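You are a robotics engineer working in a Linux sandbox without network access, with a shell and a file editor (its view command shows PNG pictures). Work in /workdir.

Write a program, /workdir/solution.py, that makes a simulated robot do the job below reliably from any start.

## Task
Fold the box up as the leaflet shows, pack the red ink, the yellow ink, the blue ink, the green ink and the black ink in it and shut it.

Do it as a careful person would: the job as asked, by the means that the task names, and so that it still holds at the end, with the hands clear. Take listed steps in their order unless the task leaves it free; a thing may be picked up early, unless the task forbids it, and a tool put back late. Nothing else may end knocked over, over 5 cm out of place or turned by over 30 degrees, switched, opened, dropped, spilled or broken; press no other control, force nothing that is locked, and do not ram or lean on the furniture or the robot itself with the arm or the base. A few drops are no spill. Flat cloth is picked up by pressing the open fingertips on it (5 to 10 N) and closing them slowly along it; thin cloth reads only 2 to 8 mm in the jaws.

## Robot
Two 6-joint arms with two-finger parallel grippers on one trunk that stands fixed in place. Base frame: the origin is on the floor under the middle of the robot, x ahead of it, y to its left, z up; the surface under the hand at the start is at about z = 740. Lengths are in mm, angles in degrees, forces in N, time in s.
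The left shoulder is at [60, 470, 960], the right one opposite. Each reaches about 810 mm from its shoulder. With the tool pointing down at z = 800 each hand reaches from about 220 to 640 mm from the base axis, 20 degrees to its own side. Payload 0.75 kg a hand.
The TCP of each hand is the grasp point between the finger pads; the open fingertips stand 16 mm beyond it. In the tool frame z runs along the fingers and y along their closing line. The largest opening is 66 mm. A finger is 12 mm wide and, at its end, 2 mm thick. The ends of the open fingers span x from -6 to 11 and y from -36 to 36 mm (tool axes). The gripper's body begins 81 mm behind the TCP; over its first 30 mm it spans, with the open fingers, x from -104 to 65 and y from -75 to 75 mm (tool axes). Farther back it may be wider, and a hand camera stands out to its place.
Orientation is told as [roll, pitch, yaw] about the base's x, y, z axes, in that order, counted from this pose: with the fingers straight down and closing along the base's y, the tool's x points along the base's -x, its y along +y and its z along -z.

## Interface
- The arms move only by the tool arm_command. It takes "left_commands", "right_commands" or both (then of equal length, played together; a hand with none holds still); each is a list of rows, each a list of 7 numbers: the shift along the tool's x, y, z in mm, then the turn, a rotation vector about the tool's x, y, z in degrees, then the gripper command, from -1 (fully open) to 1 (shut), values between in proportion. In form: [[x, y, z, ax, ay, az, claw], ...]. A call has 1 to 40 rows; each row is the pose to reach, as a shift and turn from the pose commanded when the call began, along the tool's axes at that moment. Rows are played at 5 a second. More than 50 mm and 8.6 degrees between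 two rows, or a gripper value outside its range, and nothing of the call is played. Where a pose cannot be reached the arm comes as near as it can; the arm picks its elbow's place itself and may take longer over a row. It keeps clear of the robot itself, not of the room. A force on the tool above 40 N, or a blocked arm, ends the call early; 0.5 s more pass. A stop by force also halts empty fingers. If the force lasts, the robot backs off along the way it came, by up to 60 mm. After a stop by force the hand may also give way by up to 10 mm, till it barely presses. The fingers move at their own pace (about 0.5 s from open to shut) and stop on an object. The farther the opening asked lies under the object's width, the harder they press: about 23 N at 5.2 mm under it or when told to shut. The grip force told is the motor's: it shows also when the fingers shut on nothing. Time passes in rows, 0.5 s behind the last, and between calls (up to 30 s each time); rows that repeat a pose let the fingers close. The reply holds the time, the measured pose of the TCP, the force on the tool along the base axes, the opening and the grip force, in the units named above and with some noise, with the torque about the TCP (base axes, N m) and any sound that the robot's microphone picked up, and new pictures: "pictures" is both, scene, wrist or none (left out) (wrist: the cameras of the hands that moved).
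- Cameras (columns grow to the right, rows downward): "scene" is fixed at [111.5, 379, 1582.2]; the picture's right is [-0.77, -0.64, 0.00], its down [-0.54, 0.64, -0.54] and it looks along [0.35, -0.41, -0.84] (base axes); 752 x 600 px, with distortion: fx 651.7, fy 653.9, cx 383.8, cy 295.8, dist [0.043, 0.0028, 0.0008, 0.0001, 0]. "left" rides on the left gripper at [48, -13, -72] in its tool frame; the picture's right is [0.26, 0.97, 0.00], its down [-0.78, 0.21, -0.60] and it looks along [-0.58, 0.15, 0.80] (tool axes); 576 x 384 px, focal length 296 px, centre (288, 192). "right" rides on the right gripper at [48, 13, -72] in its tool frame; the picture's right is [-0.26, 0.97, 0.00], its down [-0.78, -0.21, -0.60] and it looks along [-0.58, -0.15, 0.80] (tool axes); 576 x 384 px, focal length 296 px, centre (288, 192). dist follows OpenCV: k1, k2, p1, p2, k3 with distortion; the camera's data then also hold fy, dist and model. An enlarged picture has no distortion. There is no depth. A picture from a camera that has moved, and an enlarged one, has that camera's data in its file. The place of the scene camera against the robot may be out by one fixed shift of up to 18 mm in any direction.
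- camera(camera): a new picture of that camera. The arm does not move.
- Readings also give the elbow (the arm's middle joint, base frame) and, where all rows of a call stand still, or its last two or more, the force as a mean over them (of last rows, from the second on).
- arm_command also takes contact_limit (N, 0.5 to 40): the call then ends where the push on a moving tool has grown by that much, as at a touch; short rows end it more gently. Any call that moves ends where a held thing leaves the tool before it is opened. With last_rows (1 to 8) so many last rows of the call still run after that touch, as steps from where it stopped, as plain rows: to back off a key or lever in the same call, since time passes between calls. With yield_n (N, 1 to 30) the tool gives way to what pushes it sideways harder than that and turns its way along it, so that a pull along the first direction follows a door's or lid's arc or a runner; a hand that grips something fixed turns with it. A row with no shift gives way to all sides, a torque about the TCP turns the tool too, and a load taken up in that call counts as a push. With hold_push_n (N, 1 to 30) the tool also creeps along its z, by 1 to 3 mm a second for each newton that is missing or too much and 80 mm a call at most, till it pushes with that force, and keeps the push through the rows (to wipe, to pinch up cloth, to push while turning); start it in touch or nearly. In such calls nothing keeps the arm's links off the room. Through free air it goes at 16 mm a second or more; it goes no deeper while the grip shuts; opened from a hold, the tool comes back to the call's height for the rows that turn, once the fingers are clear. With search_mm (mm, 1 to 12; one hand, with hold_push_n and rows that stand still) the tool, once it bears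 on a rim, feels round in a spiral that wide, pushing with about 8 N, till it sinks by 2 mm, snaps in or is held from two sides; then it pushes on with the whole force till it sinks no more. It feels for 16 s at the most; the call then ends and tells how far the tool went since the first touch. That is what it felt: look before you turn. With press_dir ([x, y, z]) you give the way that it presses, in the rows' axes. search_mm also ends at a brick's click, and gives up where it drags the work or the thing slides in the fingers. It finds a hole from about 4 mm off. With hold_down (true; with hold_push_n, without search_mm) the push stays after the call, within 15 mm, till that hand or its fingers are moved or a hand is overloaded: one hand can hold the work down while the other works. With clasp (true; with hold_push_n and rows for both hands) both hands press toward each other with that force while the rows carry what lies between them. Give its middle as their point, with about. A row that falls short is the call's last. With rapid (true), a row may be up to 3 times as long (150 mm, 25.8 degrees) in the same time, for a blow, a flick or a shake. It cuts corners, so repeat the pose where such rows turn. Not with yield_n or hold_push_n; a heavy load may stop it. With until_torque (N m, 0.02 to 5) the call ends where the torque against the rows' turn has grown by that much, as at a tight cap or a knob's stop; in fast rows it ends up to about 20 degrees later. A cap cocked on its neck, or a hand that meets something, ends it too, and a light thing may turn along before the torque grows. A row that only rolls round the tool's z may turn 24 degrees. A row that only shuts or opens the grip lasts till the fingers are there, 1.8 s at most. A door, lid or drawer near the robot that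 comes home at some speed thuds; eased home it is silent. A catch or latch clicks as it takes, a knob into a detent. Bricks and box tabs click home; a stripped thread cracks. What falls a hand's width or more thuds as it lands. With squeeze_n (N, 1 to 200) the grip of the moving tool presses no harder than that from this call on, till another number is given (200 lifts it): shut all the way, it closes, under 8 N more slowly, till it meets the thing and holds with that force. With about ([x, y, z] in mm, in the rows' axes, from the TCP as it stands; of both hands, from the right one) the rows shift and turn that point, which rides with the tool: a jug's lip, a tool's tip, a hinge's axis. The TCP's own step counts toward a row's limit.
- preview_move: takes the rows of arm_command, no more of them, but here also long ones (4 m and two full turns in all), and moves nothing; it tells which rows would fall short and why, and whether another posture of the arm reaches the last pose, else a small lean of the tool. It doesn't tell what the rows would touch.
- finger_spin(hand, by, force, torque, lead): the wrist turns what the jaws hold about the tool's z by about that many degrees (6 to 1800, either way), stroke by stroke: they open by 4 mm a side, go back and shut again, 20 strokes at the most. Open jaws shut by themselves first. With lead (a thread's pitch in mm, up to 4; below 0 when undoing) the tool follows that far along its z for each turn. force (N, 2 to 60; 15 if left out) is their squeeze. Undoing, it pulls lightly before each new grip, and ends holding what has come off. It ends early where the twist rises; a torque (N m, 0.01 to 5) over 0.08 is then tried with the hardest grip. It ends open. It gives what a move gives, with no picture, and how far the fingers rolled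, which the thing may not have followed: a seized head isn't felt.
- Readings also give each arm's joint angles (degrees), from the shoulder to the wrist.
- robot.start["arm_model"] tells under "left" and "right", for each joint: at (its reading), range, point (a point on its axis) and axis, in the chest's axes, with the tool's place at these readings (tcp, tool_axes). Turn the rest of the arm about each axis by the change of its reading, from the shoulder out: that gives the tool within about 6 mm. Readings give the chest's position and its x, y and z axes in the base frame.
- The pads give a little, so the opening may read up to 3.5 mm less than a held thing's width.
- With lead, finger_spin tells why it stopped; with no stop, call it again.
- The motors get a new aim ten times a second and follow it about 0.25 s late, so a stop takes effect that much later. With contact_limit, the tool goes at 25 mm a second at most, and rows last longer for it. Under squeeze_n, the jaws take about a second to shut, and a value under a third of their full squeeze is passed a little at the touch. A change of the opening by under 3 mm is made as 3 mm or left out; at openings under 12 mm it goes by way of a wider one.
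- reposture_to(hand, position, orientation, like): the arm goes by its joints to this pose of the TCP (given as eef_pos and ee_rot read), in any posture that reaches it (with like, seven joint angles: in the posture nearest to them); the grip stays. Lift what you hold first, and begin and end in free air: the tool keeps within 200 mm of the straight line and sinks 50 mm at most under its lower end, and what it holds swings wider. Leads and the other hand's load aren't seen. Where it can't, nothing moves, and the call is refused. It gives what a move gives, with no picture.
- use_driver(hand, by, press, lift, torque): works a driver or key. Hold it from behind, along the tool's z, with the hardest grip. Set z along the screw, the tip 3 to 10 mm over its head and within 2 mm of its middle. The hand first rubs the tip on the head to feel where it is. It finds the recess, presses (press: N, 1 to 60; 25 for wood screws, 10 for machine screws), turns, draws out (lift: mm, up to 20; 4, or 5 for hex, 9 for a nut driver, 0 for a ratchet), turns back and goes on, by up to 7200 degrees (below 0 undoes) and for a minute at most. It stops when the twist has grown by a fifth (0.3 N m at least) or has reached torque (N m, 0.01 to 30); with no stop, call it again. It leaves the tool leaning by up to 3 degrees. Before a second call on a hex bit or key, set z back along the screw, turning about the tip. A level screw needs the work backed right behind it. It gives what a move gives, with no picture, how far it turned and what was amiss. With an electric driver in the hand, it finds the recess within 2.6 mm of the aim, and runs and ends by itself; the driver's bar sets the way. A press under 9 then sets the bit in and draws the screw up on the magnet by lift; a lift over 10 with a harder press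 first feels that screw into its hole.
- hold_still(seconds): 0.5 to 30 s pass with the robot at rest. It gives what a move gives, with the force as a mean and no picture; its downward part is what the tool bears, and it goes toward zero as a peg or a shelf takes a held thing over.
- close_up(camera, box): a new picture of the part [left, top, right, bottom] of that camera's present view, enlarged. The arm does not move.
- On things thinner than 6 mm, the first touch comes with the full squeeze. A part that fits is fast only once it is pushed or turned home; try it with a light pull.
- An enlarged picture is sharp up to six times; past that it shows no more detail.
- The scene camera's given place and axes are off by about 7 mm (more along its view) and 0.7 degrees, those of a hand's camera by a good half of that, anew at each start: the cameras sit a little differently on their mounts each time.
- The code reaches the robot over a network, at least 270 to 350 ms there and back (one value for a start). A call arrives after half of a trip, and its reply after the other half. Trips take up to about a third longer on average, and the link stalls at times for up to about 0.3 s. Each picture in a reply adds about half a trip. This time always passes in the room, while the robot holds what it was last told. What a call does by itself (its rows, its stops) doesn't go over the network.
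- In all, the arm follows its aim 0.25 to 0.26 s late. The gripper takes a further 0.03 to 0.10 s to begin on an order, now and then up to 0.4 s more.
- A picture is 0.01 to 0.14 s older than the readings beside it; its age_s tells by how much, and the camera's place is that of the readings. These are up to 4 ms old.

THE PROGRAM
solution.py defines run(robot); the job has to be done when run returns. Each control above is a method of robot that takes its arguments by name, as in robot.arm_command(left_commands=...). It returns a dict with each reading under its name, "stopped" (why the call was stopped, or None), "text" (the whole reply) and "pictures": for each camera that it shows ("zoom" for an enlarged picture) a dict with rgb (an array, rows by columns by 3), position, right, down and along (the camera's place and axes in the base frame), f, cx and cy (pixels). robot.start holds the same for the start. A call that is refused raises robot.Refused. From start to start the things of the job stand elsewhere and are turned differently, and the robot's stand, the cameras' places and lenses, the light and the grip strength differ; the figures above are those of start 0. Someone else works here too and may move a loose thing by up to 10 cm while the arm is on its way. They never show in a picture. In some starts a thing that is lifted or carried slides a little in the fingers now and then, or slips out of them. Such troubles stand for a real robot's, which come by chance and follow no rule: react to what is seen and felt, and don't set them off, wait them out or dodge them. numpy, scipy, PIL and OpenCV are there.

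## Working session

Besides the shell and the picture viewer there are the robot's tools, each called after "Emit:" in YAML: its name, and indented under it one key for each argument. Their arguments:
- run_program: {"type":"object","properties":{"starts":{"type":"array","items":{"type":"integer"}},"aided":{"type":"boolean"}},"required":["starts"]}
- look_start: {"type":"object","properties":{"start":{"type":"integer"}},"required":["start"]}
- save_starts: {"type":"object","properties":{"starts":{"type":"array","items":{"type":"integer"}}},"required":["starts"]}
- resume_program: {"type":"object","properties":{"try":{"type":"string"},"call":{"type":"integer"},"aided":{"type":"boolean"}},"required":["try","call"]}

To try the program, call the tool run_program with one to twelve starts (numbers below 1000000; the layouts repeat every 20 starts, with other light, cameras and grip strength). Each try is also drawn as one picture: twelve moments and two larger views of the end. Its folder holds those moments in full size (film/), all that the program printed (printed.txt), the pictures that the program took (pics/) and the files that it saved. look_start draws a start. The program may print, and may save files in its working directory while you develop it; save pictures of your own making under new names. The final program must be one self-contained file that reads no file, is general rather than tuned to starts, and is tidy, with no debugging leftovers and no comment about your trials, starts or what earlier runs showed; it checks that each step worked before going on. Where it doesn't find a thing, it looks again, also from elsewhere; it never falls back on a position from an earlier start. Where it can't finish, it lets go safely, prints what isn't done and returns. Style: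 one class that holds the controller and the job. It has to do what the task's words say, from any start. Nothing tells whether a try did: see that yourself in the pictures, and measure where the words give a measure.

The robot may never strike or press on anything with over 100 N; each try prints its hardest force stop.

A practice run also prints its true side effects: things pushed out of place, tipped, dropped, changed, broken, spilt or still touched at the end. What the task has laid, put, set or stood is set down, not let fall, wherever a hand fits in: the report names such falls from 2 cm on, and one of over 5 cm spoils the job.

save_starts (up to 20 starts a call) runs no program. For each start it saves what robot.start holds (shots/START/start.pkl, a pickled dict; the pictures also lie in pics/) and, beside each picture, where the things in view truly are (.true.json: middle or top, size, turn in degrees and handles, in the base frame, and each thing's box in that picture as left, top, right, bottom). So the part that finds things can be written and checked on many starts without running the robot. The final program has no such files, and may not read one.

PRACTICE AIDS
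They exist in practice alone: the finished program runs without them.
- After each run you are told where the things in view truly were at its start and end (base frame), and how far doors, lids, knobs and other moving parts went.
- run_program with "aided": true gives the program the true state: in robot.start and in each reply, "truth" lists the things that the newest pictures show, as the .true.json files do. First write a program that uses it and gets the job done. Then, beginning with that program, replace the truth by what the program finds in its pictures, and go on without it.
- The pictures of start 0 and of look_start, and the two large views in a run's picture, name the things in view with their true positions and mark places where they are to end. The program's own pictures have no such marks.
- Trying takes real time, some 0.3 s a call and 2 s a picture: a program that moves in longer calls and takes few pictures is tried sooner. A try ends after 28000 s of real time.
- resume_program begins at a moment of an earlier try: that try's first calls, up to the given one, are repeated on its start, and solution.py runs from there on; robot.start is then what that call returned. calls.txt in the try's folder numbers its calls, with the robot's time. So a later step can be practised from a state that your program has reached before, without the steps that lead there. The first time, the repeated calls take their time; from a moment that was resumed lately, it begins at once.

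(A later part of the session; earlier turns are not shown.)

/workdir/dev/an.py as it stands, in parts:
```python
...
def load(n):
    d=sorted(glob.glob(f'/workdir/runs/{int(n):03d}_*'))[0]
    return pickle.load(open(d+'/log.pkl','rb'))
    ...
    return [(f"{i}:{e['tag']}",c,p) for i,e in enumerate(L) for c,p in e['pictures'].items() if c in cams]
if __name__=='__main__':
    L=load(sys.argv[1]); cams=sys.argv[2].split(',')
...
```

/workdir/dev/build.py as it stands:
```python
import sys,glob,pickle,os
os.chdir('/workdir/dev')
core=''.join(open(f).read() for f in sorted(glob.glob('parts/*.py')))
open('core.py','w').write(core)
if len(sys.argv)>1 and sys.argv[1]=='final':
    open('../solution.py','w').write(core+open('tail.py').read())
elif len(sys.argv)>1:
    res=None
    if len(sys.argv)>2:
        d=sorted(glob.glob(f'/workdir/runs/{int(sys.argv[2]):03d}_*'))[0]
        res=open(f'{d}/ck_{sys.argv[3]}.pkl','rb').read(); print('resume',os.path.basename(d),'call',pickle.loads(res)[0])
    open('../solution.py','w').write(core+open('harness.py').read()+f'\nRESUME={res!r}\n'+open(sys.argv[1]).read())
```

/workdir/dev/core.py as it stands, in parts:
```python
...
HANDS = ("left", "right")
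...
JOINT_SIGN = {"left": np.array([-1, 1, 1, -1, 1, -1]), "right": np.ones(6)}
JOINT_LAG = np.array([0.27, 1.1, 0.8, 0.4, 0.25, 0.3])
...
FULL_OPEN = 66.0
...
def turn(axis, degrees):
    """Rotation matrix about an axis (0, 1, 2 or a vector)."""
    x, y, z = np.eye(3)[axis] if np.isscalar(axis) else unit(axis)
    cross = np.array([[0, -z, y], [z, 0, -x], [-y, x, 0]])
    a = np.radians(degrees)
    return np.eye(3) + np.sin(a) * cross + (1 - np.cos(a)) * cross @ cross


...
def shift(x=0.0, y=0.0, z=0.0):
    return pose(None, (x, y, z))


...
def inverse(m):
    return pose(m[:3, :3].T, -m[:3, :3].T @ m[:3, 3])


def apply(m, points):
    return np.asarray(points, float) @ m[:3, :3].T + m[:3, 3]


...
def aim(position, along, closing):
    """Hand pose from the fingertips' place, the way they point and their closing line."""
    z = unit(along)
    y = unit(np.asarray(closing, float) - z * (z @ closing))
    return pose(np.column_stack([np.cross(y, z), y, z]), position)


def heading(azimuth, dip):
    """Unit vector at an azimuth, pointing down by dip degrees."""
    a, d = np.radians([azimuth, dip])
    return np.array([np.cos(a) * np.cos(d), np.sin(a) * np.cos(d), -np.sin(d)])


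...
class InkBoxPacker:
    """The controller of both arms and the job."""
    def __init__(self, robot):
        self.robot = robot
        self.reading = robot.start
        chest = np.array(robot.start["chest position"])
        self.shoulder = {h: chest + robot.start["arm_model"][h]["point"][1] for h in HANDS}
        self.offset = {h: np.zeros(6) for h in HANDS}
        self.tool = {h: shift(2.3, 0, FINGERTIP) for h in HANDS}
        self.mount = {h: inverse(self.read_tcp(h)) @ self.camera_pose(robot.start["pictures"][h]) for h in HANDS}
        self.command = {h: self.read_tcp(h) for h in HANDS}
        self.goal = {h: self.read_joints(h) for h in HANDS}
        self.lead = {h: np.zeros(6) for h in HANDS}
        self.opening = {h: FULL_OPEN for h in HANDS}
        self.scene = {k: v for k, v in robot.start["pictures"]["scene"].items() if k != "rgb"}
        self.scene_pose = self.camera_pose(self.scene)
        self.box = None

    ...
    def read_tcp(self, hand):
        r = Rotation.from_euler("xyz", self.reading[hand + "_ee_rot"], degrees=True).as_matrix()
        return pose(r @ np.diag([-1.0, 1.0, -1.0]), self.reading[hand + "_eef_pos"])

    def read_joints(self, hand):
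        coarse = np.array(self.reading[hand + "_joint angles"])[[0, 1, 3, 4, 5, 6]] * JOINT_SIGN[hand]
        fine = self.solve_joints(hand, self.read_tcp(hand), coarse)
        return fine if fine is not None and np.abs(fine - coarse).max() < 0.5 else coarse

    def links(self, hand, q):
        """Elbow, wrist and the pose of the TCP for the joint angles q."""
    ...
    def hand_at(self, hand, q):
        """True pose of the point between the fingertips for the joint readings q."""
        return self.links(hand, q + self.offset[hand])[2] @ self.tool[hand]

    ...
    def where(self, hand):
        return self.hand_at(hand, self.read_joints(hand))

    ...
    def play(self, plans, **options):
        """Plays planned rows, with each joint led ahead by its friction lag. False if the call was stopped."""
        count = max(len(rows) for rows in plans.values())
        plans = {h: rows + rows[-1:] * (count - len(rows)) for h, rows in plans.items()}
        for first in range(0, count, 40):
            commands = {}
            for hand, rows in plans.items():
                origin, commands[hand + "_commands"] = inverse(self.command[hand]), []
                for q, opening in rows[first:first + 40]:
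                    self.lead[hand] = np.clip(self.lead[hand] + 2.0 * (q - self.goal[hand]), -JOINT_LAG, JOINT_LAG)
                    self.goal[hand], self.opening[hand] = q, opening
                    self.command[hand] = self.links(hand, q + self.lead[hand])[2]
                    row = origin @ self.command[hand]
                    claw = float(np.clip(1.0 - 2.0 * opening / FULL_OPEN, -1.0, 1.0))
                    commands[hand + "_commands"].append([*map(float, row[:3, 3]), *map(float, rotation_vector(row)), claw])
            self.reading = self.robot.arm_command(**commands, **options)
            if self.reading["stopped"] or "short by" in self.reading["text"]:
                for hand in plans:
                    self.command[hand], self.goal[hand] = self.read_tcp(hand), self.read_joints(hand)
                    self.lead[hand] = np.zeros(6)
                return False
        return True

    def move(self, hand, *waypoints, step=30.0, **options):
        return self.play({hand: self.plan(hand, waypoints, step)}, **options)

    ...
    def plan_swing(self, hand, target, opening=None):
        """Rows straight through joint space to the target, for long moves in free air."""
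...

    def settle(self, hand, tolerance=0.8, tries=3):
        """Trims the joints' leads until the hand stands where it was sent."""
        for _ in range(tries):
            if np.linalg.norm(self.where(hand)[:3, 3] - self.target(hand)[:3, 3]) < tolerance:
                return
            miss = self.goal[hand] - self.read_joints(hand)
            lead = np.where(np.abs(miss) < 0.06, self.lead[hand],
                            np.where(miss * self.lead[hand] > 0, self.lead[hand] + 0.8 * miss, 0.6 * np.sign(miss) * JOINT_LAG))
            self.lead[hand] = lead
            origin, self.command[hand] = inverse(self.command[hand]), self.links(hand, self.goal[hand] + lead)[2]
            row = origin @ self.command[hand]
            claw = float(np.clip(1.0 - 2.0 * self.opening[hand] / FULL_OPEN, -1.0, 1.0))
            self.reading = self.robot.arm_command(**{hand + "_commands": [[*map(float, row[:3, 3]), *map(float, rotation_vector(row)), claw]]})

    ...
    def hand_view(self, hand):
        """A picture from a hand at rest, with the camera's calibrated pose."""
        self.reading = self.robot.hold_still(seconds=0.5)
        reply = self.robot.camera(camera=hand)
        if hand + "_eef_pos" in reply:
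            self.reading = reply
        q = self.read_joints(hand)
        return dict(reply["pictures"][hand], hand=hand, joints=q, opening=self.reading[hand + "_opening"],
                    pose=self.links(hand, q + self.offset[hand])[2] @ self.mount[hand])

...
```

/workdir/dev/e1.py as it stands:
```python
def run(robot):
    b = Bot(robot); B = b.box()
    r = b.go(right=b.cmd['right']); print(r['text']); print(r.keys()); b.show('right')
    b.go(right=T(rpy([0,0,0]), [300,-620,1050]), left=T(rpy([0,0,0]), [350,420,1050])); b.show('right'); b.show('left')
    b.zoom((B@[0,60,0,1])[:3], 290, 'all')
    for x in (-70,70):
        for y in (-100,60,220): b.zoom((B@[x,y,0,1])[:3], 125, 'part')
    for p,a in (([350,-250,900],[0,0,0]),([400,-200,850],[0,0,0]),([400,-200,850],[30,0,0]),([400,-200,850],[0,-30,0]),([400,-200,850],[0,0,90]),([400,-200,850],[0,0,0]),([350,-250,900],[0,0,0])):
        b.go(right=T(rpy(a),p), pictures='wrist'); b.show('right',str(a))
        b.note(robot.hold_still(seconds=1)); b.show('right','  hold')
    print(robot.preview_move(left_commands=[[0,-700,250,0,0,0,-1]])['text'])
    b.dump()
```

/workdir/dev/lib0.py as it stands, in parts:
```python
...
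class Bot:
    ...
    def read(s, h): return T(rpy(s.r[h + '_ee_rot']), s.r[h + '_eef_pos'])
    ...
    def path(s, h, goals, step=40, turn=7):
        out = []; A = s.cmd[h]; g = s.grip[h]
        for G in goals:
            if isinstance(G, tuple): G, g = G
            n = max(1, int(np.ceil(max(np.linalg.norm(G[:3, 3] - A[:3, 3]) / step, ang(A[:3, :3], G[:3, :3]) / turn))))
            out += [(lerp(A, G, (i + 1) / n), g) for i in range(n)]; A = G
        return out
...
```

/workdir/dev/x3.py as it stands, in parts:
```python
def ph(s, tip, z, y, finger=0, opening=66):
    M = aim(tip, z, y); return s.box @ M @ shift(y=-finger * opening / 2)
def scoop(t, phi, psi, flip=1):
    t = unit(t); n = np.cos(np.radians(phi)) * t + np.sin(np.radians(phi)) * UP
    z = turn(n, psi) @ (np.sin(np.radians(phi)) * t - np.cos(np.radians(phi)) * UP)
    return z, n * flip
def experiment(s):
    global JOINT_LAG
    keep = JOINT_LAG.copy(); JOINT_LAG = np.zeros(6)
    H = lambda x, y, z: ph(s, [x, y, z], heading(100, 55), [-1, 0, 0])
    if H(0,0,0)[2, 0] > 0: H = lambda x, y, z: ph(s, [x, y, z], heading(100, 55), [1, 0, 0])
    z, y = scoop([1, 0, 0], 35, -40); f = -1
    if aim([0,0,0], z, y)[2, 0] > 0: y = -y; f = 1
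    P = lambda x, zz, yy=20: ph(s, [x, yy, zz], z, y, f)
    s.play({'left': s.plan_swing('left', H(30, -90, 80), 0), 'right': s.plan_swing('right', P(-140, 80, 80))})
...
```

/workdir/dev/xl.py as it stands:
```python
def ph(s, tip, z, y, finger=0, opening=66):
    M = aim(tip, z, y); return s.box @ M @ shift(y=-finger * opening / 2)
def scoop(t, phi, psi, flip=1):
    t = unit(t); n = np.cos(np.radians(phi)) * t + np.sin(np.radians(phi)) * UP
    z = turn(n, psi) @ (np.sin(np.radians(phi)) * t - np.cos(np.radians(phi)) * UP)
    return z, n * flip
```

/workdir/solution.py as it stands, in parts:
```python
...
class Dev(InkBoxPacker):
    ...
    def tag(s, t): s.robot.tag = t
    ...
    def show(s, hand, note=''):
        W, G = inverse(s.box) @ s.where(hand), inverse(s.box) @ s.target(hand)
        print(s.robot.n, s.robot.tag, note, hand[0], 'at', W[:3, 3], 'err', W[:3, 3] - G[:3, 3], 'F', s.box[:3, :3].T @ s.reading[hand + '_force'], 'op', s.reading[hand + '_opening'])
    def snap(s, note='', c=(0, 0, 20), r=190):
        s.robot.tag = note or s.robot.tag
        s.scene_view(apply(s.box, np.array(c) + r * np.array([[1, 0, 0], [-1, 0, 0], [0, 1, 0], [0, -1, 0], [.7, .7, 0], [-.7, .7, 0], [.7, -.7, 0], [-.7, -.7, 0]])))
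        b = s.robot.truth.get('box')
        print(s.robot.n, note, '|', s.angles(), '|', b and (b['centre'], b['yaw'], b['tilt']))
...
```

View /workdir/v.png

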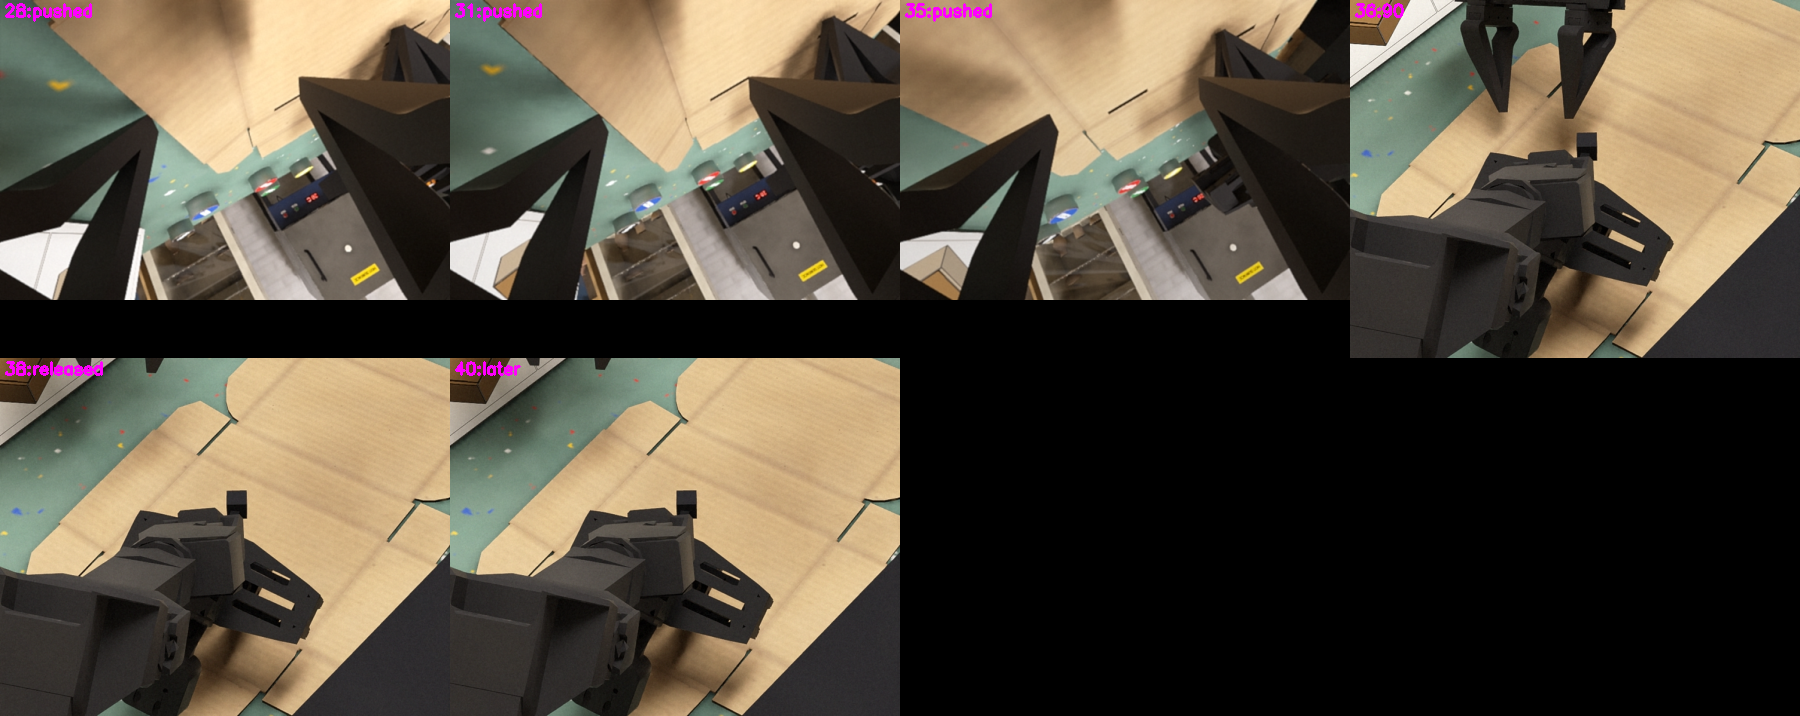

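```bash
cd /workdir; cat > /tmp/a.py <<'EOF'
import sys; sys.path.insert(0,'/workdir/dev')
from an import *
import core as C, types
np.set_printoptions(precision=2)
L=load(7)
j=C.InkBoxPacker(types.SimpleNamespace(start=pickle.load(open('shots/11/start.pkl','rb'))))
for h in C.HANDS:
    prev=None
    for e in L[1:]:
        j.reading=e; q=j.read_joints(h); el,w,M=j.links(h,q)
        r1=C.turn(2,q[0]); r3=r1@C.turn(1,q[1]+q[2]); r4=r3@C.turn(2,q[3])
        ax=np.array([C.UP,r1[:,1],r1[:,1],r3[:,2],r4[:,1],M[:3,2]]); ps=np.array([j.shoulder[h]]*2+[el,w,w,w])
        F=np.array(e.get(h+'_mean force',e[h+'_force'])); tq=np.array(e[h+'_torque'])
        tau=np.cross(ax,M[:3,3]-ps)@F/1000+ax@tq
        if prev is not None and (e['n'] in range(41,50) or e['n']>53 and h=='left'): print(h[0],e['n'],'dq',q-prev,'cmd-q',e['goal'][h]+e['lead'][h]-q,'tau',tau)
        prev=q
EOF
python3 /tmp/a.py
```

```text
l 41 dq [ 0.14  1.06 -0.   -1.81  0.23  0.86] cmd-q [ 0.08  0.68 -0.35 -1.06  0.51  0.65] tau [ 0.09 -1.26  0.09  0.07  0.05  0.05]
l 42 dq [-0.02  0.11 -0.07  0.56  0.31 -0.58] cmd-q [-0.16  0.51 -0.45 -1.4   0.21  1.12] tau [ 0.21 -0.41  1.94  0.05  0.91 -0.05]
l 43 dq [-3.18  0.04 -0.06 -0.17  0.2   0.1 ] cmd-q [-0.24 -1.8  -0.6  -1.74  0.27  1.28] tau [0.06 3.08 1.62 0.13 0.23 0.04]
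l 44 dq [-0.3  -0.45 -0.15  0.36  0.25 -0.52] cmd-q [-0.12 -1.94 -0.39 -2.06 -0.43  1.56] tau [ 0.47  2.88  1.33  0.07  0.39 -0.03]
l 45 dq [ 0.38 -0.01  0.01 -0.62  0.3  -0.68] cmd-q [ 0.21 -0.86 -0.02 -2.42  0.15  1.64] tau [ 0.07  1.17  0.18  0.11 -0.27  0.07]
l 46 dq [ 0.15 -0.03  0.04 -0.92  0.02  0.38] cmd-q [ 0.09 -0.73 -0.42 -1.9   0.21  1.09] tau [-0.49  0.89  0.39  0.02  0.12  0.05]
l 47 dq [-0.69 -0.01 -0.05  0.88 -0.05 -1.9 ] cmd-q [-0.2   0.18 -0.06 -1.71 -0.15  1.21] tau [ 0.24 -0.89 -0.48 -0.04  0.03 -0.03]
l 48 dq [ 0.03 -0.01  0.08 -0.28 -0.14  0.45] cmd-q [ 0.09  0.44 -0.37 -1.43  0.15  0.93] tau [-0.36 -1.23  0.22  0.03  0.48  0.07]
l 49 dq [-0.01  0.04 -1.34 -0.2  -0.45  1.7 ] cmd-q [-0.07  0.44 -0.74 -0.84 -0.19  0.26] tau [-0.56 -0.46  2.05  0.1   1.35  0.07]
l 54 dq [-0.18 -0.06 -0.71  0.43  0.33 -0.9 ] cmd-q [-0.17 -1.73 -0.42 -1.4   0.06  0.95] tau [-0.37  2.73  1.71  0.08  0.6   0.03]
l 55 dq [-0.06 -0.13 -0.11  0.06 -0.1  -0.15] cmd-q [-0.12 -1.6  -0.31 -1.46  0.16  1.1 ] tau [-0.04  2.19  1.12  0.11  0.34  0.05]
l 56 dq [-0.88 11.8  -7.71  4.32 -2.55 -1.15] cmd-q [-0.25  0.38 -0.24 -1.19 -0.55  0.73] tau [-0.04  0.01  2.31 -0.02  1.46 -0.08]
l 57 dq [-0.1   3.49 -0.24 -1.54 -3.26  1.71] cmd-q [-0.15  0.45 -0.34 -2.29 -0.4   1.69] tau [-0.2  -0.5   2.03  0.11  1.34  0.06]
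l 58 dq [-0.03  0.24 -0.08 -0.37 -0.58  0.36] cmd-q [-0.13  0.84 -0.38 -2.33 -0.31  1.76] tau [-0.18 -1.61  1.74  0.07  1.33  0.03]
l 59 dq [ 0.06 -0.01  0.52 -1.6  -1.23  1.58] cmd-q [ 0.18  0.94  1.07 -1.91 -0.11  1.5 ] tau [-0.43 -8.68 -6.02 -0.29 -1.88 -0.03]
l 60 dq [ 0.01 -0.1   0.44 -0.84 -0.71  0.78] cmd-q [ 0.35  1.13  1.41 -2.12 -0.21  1.88] tau [-1.25 -9.58 -7.18 -0.31 -2.3   0.03]
l 61 dq [ 0.02 -0.04  0.12 -0.32 -0.15  0.31] cmd-q [ 0.33  1.18  1.3  -1.8  -0.06  1.58] tau [-1.39 -9.03 -6.98 -0.35 -2.28  0.01]
r 41 dq [-0.27  0.91 -0.18  0.41  0.18  0.61] cmd-q [-0.23  0.31  0.11 -0.43  0.    0.17] tau [ 1.3   0.06  1.69 -0.38  1.5  -0.03]
r 42 dq [-0.23 -0.03  0.12 -0.02  0.03  0.58] cmd-q [-0.28  0.24 -0.01 -0.51  0.44 -0.05] tau [ 1.28 -0.    0.63  0.2   0.42 -0.01]
r 43 dq [ 2.08  0.06 -0.17  2.15  1.    0.55] cmd-q [ 0.18 -1.15 -0.29 -0.21  0.22  0.2 ] tau [ 0.59  1.45  1.49 -0.71  0.47  0.01]
r 44 dq [ 0.1  -0.   -0.33  0.16  0.39  0.19] cmd-q [ 0.05 -1.49  0.01 -0.34 -0.16 -0.17] tau [-0.71  1.07 -0.27 -0.33 -0.98  0.09]
r 45 dq [ 0.99 -0.73  0.65  0.01 -1.31 -0.47] cmd-q [ 0.12 -2.04  0.46 -0.37 -0.35 -0.08] tau [-2.23  0.   -2.99  0.44 -2.97  0.01]
r 46 dq [ 0.07  0.03 -0.12  0.06  0.06 -0.02] cmd-q [ 0.14 -1.8  -0.02 -0.34  0.03 -0.16] tau [-0.07  1.78  0.73 -0.61 -0.6   0.04]
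r 47 dq [ 0.03 -0.33  0.44  0.21 -1.54 -1.5 ] cmd-q [-0.02 -2.    0.47 -0.31 -0.38 -0.1 ] tau [-2.5   0.2  -2.79  0.18 -2.87  0.04]
r 48 dq [ 0.15 -0.07  0.19  0.02 -0.05 -0.9 ] cmd-q [ 0.15 -1.84  0.25 -0.43  0.05 -0.01] tau [-1.6   0.65 -1.33 -0.12 -1.89  0.  ]
r 49 dq [ 0.01 -0.11  1.1   0.1  -0.56 -1.43] cmd-q [-0.01 -0.93  0.61 -0.07 -0.44 -0.39] tau [-1.27 -0.12 -1.8   0.25 -1.58  0.02]
```

```bash
cd /workdir/dev; cat > geom.py <<'EOF'
import sys; sys.path.insert(0,'/workdir/dev')
from core import *
from scipy.spatial import cKDTree
def boxpts(x,y,z,st=9):
    g=[np.linspace(a,b,max(2,int(abs(b-a)/st)+1)) for a,b in (x,y,z)]
    P=np.stack(np.meshgrid(*g,indexing='ij'),-1); m=np.ones(P.shape[:3],bool); m[1:-1,1:-1,1:-1]=False
    return P[m]
def finger(o,s,b0=0):
    P=[]
    for b in np.r_[0,3,6,np.arange(10,76,6.5)]:
        if b<b0: continue
        for x in np.linspace(-4.8-.33*b,4.8+.36*min(b,68),2+int(b/12)):
            P+=[(x,s*(o/2+.09*b),-b),(x,s*(o/2+2.7+.33*min(b,65)),-b)]
    return np.array(P)
_c={}
def body(h,o):
    k=(h,round(o))
    if k not in _c:
        cy=-14 if h=='left' else 14
        _c[k]=np.vstack([boxpts((-24,20),(-75,75),(-125,-97)),boxpts((-28,24),(-26,26),(-150,-125)),boxpts((-32,28),(-36,36),(-235,-150),14),
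          boxpts((-107,-60),(-24,24),(-152,-108)),boxpts((-60,-24),(-15,15),(-140,-115)),boxpts((42,64),(cy-11,cy+11),(-108,-84)),boxpts((20,42),(cy-4,cy+4),(-112,-98))]+
          [boxpts((-22,20),(s*(o/2+3),s*(o/2+22)),(-97,-75)) for s in(-1,1)])
    return _c[k]
def cloud(h,o,b0=0): return np.vstack([body(h,o),finger(o,1,b0),finger(o,-1,b0)])
def forearm(j,h,q):
    e,w,_=j.links(h,q); return e+(w-e)*np.linspace(0,1,10)[:,None]
def env_clear(P,xl=565):
    plat=np.linalg.norm(np.maximum(np.c_[P[:,0]-182,P[:,2]-835,800-P[:,2]],0),axis=1)
    leaf=-(P[:,0]-xl)*np.cos(np.radians(25))+(P[:,2]-740)*np.sin(np.radians(25))
    return plat.min(),leaf.min()
class Mock:
    class Refused(Exception): pass
    def __init__(s,job,start): s.j=job; s.start=start; s.t=0; s.worst={}
    def reply(s):
        j=s.j; r=dict(stopped=None,text='',time_s=s.t,pictures={})
        for h in HANDS:
            M=j.links(h,j.goal[h])[2]; r[h+'_eef_pos']=M[:3,3]; r[h+'_ee_rot']=Rotation.from_matrix(M[:3,:3]@np.diag([-1.,1,-1])).as_euler('xyz',degrees=True)
            q=j.goal[h]*JOINT_SIGN[h]; r[h+'_joint angles']=[q[0],q[1],0,*q[2:]]; r[h+'_force']=np.zeros(3); r[h+'_opening']=j.opening[h]; r[h+'_finger_force']=0
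        return r
    def arm_command(s,**k): s.t+=.9+.2*len(k.get('left_commands',k.get('right_commands'))); return s.reply()
    def hold_still(s,seconds): s.t+=seconds+.4; return s.reply()
    def reposture_to(s,**k): s.t+=2; return s.reply()
def dry(xl):
    import pickle
    ns={'__name__':'sol'}; exec(open('/workdir/solution.py').read(),ns)
    Dev=ns['Dev']; n,d,truth=pickle.loads(ns['RESUME']); j=Dev.__new__(Dev); j.__dict__.update(d)
    m=Mock(j,dict(j.reading,pictures={})); spy=ns['Spy'](m,n); spy.truth=truth; j.robot=spy; spy.job=j
    Dev.snap=lambda *a,**k: None; Dev.hand_view=lambda *a,**k: None; Dev.show=lambda *a,**k: None; Dev.ck=lambda *a,**k: None; j.dry=True
    play=Dev.play; worst={}
    def chk(s,plans,**k):
        n=max(map(len,plans.values())); prev=dict(s.goal)
        for i in range(n):
            C={};w={}
            for h in HANDS:
                q,o=plans[h][min(i,len(plans[h])-1)] if h in plans else (s.goal[h],s.opening[h])
                M=s.hand_at(h,q); C[h]=apply(M,cloud(h,o)); F=forearm(s,h,q)
                if h in plans:
                    a=env_clear(C[h],xl); b=env_clear(F,xl)
                    w[h[0]+'plat']=min(a[0],b[0]-40); w[h[0]+'leaf']=min(a[1],b[1]-40); w[h[0]+'low']=apply(M,body(h,o))[:,2].min()-740
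                    w[h[0]+'q5']=abs(q[4]); w[h[0]+'-dq']=-abs(q-prev[h]).max(); prev[h]=q
            w['hands']=cKDTree(C['left']).query(C['right'])[0].min()
            W=worst.setdefault(spy.tag,{})
            for k_,v in w.items(): W[k_]=min(W.get(k_,1e9),v)
        return play(s,plans,**k)
    Dev.play=chk
    ns['print']=lambda *a,**k: None
    try: ns['experiment'](j)
    except Exception:
        import traceback; print(spy.tag,traceback.format_exc()[-500:])
    for t,w in worst.items(): print(t,' '.join(f'{k}={v:.0f}' for k,v in w.items() if (v<-12 if 'dq' in k else v<(20 if 'q5' in k else 45))))
    print('time',round(m.t))
if __name__=='__main__': dry(float(sys.argv[1]) if len(sys.argv)>1 else 585)
EOF
python3 - <<'EOF'
import re
p='/workdir/dev/parts/10_arm.py'; s=open(p).read()
s=s.replace('''        self.opening = {h: FULL_OPEN''','''        self.lag = {h: 0.6 * JOINT_LAG for h in HANDS}
        self.sag = {h: np.zeros(6) for h in HANDS}
        self.opening = {h: FULL_OPEN''')
s=s.replace("2.0 * (q - self.goal[hand]), -JOINT_LAG, JOINT_LAG)","2.0 * (q - self.goal[hand]), -self.lag[hand], self.lag[hand])")
s=s.replace('''    def settle(self''','''    def anchor(self, hand):
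        """Sends the arm to its goal as an absolute pose, so that the pose which rows count from is known."""
        q = self.goal[hand]
        self.command[hand], self.lead[hand] = self.links(hand, q)[2], np.zeros(6)
        angles = Rotation.from_matrix(self.command[hand][:3, :3] @ np.diag([-1.0, 1.0, -1.0])).as_euler("xyz", degrees=True)
        self.reading = self.robot.reposture_to(hand=hand, position=self.command[hand][:3, 3].tolist(), orientation=angles.tolist(),
                                               like=np.insert(q * JOINT_SIGN[hand], 2, 0.0).tolist())

    def settle(self''')
open(p,'w').write(s)
EOF
cat xl.py - > x3.py <<'EOF'
def experiment(s):
    s.lag = {h: np.zeros(6) for h in HANDS}
    for h in HANDS: s.anchor(h)
    H = lambda x, y, z: ph(s, [x, y, z], heading(100, 55), [-1, 0, 0])
    if H(0,0,0)[2, 0] > 0: H = lambda x, y, z: ph(s, [x, y, z], heading(100, 55), [1, 0, 0])
    z, y = scoop([1, 0, 0], 30, -42); f = -1
    if aim([0,0,0], z, y)[2, 0] > 0: y = -y; f = 1
    P = lambda x, zz, yy=45: ph(s, [x, yy, zz], z, y, f)
    s.play({'left': s.plan_swing('left', H(30, -90, 80), 0), 'right': s.plan_swing('right', P(-140, 80, 80))})
    rng = np.random.default_rng(1); s.tag('free')
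    for i in range(4):
        s.play({h: [(s.goal[h] + (-1) ** i * 3, s.opening[h])] for h in HANDS})
        for h in HANDS: print(h, np.round(s.goal[h] - s.read_joints(h), 2).tolist())
    s.lag = {h: JOINT_LAG * .6 for h in HANDS}
    s.tag('hold'); s.move('left', H(30, -45, 40))
    s.move('left', H(30, -45, 6), H(30, -49, -2), step=8); s.show('left')
    def sh(n):
        W = inverse(s.box) @ s.where('right') @ shift(y=f * 33); print(s.robot.n, n, W[:3, 3], s.box[:3, :3].T @ s.reading['right_force'])
    s.tag('lift'); s.move('right', P(-150, 60), P(-150, 12))
    for zz in (2,): s.move('right', P(-150, zz), step=4); sh(zz)
    for x in (-138, -130, -124): s.move('right', P(x, 1), step=4); sh(x)
    s.hand_view('right'); print(s.angles())
    arc = lambda a, r=38: P(-91.5 - r * np.cos(np.radians(a)), 3 + r * np.sin(np.radians(a)))
    s.move('right', *[arc(a, 34) for a in (10, 20, 30, 40)], step=4); sh(40)
    s.hand_view('right'); print(s.angles())
    s.move('right', P(-155, 20), P(-155, 4), P(-125, 4), step=8); sh('under')
    s.hand_view('right'); print(s.angles())
    z, y = scoop([1, 0, 0], 10, -35); y = -f * y
    for top in (60, 90, 110, 130):
        s.move('right', *[arc(a, 32) for a in range(max(20, top - 50), top + 1, 10)], step=8); sh(top)
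        s.hand_view('right'); print('  held', s.angles())
        s.move('right', *[arc(a, 32) for a in range(top - 10, top - 51, -10)], step=8)
        s.hand_view('right'); print('  free', s.angles())
    s.move('right', P(-130, 120)); s.snap('released')
EOF
python3 build.py x3.py 5 cal; python3 geom.py
```

```text
resume 005_start11 call 39
 lq5=20 rleaf=41
free lq5=20 rleaf=41
hold lplat=42 llow=28 lq5=16
lift rleaf=0 rlow=27
time 49
```

```bash
cd /workdir/dev; sed -i 's/scoop(\[1, 0, 0\], 30, -42)/scoop([1, 0, 0], 25, -35)/' x3.py; python3 build.py x3.py 5 cal; python3 geom.py
```

```text
resume 005_start11 call 39
 lq5=20
free lq5=20
hold lplat=42 llow=28 lq5=16
lift rleaf=9 rlow=37
time 49
```

Emit:
resume_program:
  try: "005_start11"
  call: 39
  aided: true

```text
start 11: the program ran to its end; ended at 109 s after 4 calls; force stops 0; side effects: none; picture: runs/008_start11/film.png
truly, at the start (base frame, mm): box middle [357.0, -140.0, 741.0], turned -172.0 degrees; red ink middle [418.0, 112.0, 750.0], turned 122.0 degrees; box inside top [357.0, -141.0, 743.0], turned -172.0 degrees; yellow ink middle [327.0, 200.0, 750.0], turned 66.0 degrees; blue ink middle [513.0, 68.0, 750.0], turned 91.0 degrees; green ink middle [403.0, 196.0, 750.0], turned -58.0 degrees; box front wall middle [343.0, -45.0, 741.0], turned to -0.0 degrees (shut 90.0, open 0.0); box wall top middle [339.0, -18.0, 741.0], turned to -0.0 degrees (shut 90.0, open 0.0); box inner wall middle [335.0, 9.0, 741.0], turned to 0.0 degrees (shut 90.0, open 0.0); box right front ear middle [229.0, -59.0, 741.0], turned to -0.0 degrees (shut 90.0, open 0.0); box right side middle [242.0, -156.0, 741.0], turned to 0.0 degrees (shut 90.0, open 0.0); box left front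 ear middle [457.0, -27.0, 741.0], turned to -0.0 degrees (shut 90.0, open 0.0); box left side middle [471.0, -123.0, 741.0], turned to 0.0 degrees (shut 90.0, open 0.0); box back wall middle [370.0, -234.0, 741.0], turned to -0.0 degrees (shut 90.0, open 0.0); box right back ear middle [256.0, -250.0, 741.0], turned to 0.0 degrees (shut 90.0, open 0.0); box left back ear middle [484.0, -218.0, 741.0], turned to 0.0 degrees (shut 90.0, open 0.0)
truly, at the end (base frame, mm): box middle [357.0, -140.0, 741.0], turned -172.0 degrees; red ink middle [418.0, 112.0, 750.0], turned 122.0 degrees; box inside top [357.0, -141.0, 743.0], turned -172.0 degrees; yellow ink middle [327.0, 200.0, 750.0], turned 66.0 degrees; blue ink middle [513.0, 68.0, 750.0], turned 91.0 degrees; green ink middle [403.0, 196.0, 750.0], turned -58.0 degrees; black ink middle [572.0, 154.0, 750.0], turned 37.0 degrees; box front wall middle [343.0, -45.0, 741.0], turned to -0.0 degrees (shut 90.0, open 0.0); box wall top middle [339.0, -18.0, 741.0], turned to -0.0 degrees (shut 90.0, open 0.0); box left back ear middle [484.0, -218.0, 741.0], turned to 0.0 degrees (shut 90.0, open 0.0); box inner wall middle [335.0, 9.0, 741.0], turned to 0.0 degrees (shut 90.0, open 0.0); box right front ear middle [229.0, -59.0, 741.0], turned to -0.0 degrees (shut 90.0, open 0.0); box left side middle [471.0, -123.0, 741.0], turned to 0.0 degrees (shut 90.0, open 0.0); box left lid wing middle [487.0, -312.0, 741.0], turned to 0.0 degrees (shut 90.0, open 0.0); box back wall middle [370.0, -234.0, 741.0], turned to -0.0 degrees (shut 90.0, open 0.0); box right side middle [242.0, -156.0, 741.0], turned to 0.0 degrees (shut 90.0, open 0.0)
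truly, parts that move: box front wall turns from 90 (shut) to 0 (open) degrees: -0 at the start, -0 to -0 on the way, -0 at the end; box wall top turns from 90 (shut) to 0 (open) degrees: -0 at the start, -0 to -0 on the way, -0 at the end; box inner wall turns from 90 (shut) to 0 (open) degrees: 0 at the start, 0 to 0 on the way, 0 at the end; box right front ear turns from 90 (shut) to 0 (open) degrees: -0 at the start, -0 to -0 on the way, -0 at the end; box right side turns from 90 (shut) to 0 (open) degrees: 0 at the start, 0 to 0 on the way, 0 at the end; box left front ear turns from 90 (shut) to 0 (open) degrees: -0 at the start, -0 to -0 on the way, -0 at the end; box left side turns from 90 (shut) to 0 (open) degrees: 0 at the start, 0 to 0 on the way, 0 at the end; box back wall turns from 90 (shut) to 0 (open) degrees: -0 at the start, -0 to -0 on the way, -0 at the end
Traceback (most recent call last):
  File "solution.py", line 500, in run
    try: experiment(job)
         ~~~~~~~~~~^^^^^
  File "solution.py", line 523, in experiment
    s.play({h: [(s.goal[h] + (-1) ** i * 3, s.opening[h])] for h in HANDS})
    ~~~~~~^^^^^^^^^^^^^^^^^^^^^^^^^^^^^^^^^^^^^^^^^^^^^^^^^^^^^^^^^^^^^^^^^
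  File "solution.py", line 239, in play
    self.reading = self.robot.arm_command(**commands, **options)
                   ~~~~~~~~~~~~~~~~~~~~~~^^^^^^^^^^^^^^^^^^^^^^^
  File "solution.py", line 473, in call
    r = f(**kw); s.n += 1; s.note(name, kw, r); return r
Refused: row 1 steps farther than a row can; nothing moved

CK end 42 t 108.3
```

```bash
cd /workdir; python3 dev/an.py 8 zoom,right 4 400 1:
```

```text
Traceback (most recent call last):
  File "/workdir/dev/an.py", line 29, in <module>
    sheet([p['rgb'] for _,_,p in P],int(sys.argv[3]),int(sys.argv[4]),labels=[t for t,_,_ in P])
    ~~~~~^^^^^^^^^^^^^^^^^^^^^^^^^^^^^^^^^^^^^^^^^^^^^^^^^^^^^^^^^^^^^^^^^^^^^^^^^^^^^^^^^^^^^^^
  File "/workdir/dev/an.py", line 16, in sheet
    H=max(i.shape[0] for i in ims); W=max(i.shape[1] for i in ims)
ValueError: max() iterable argument is empty
```

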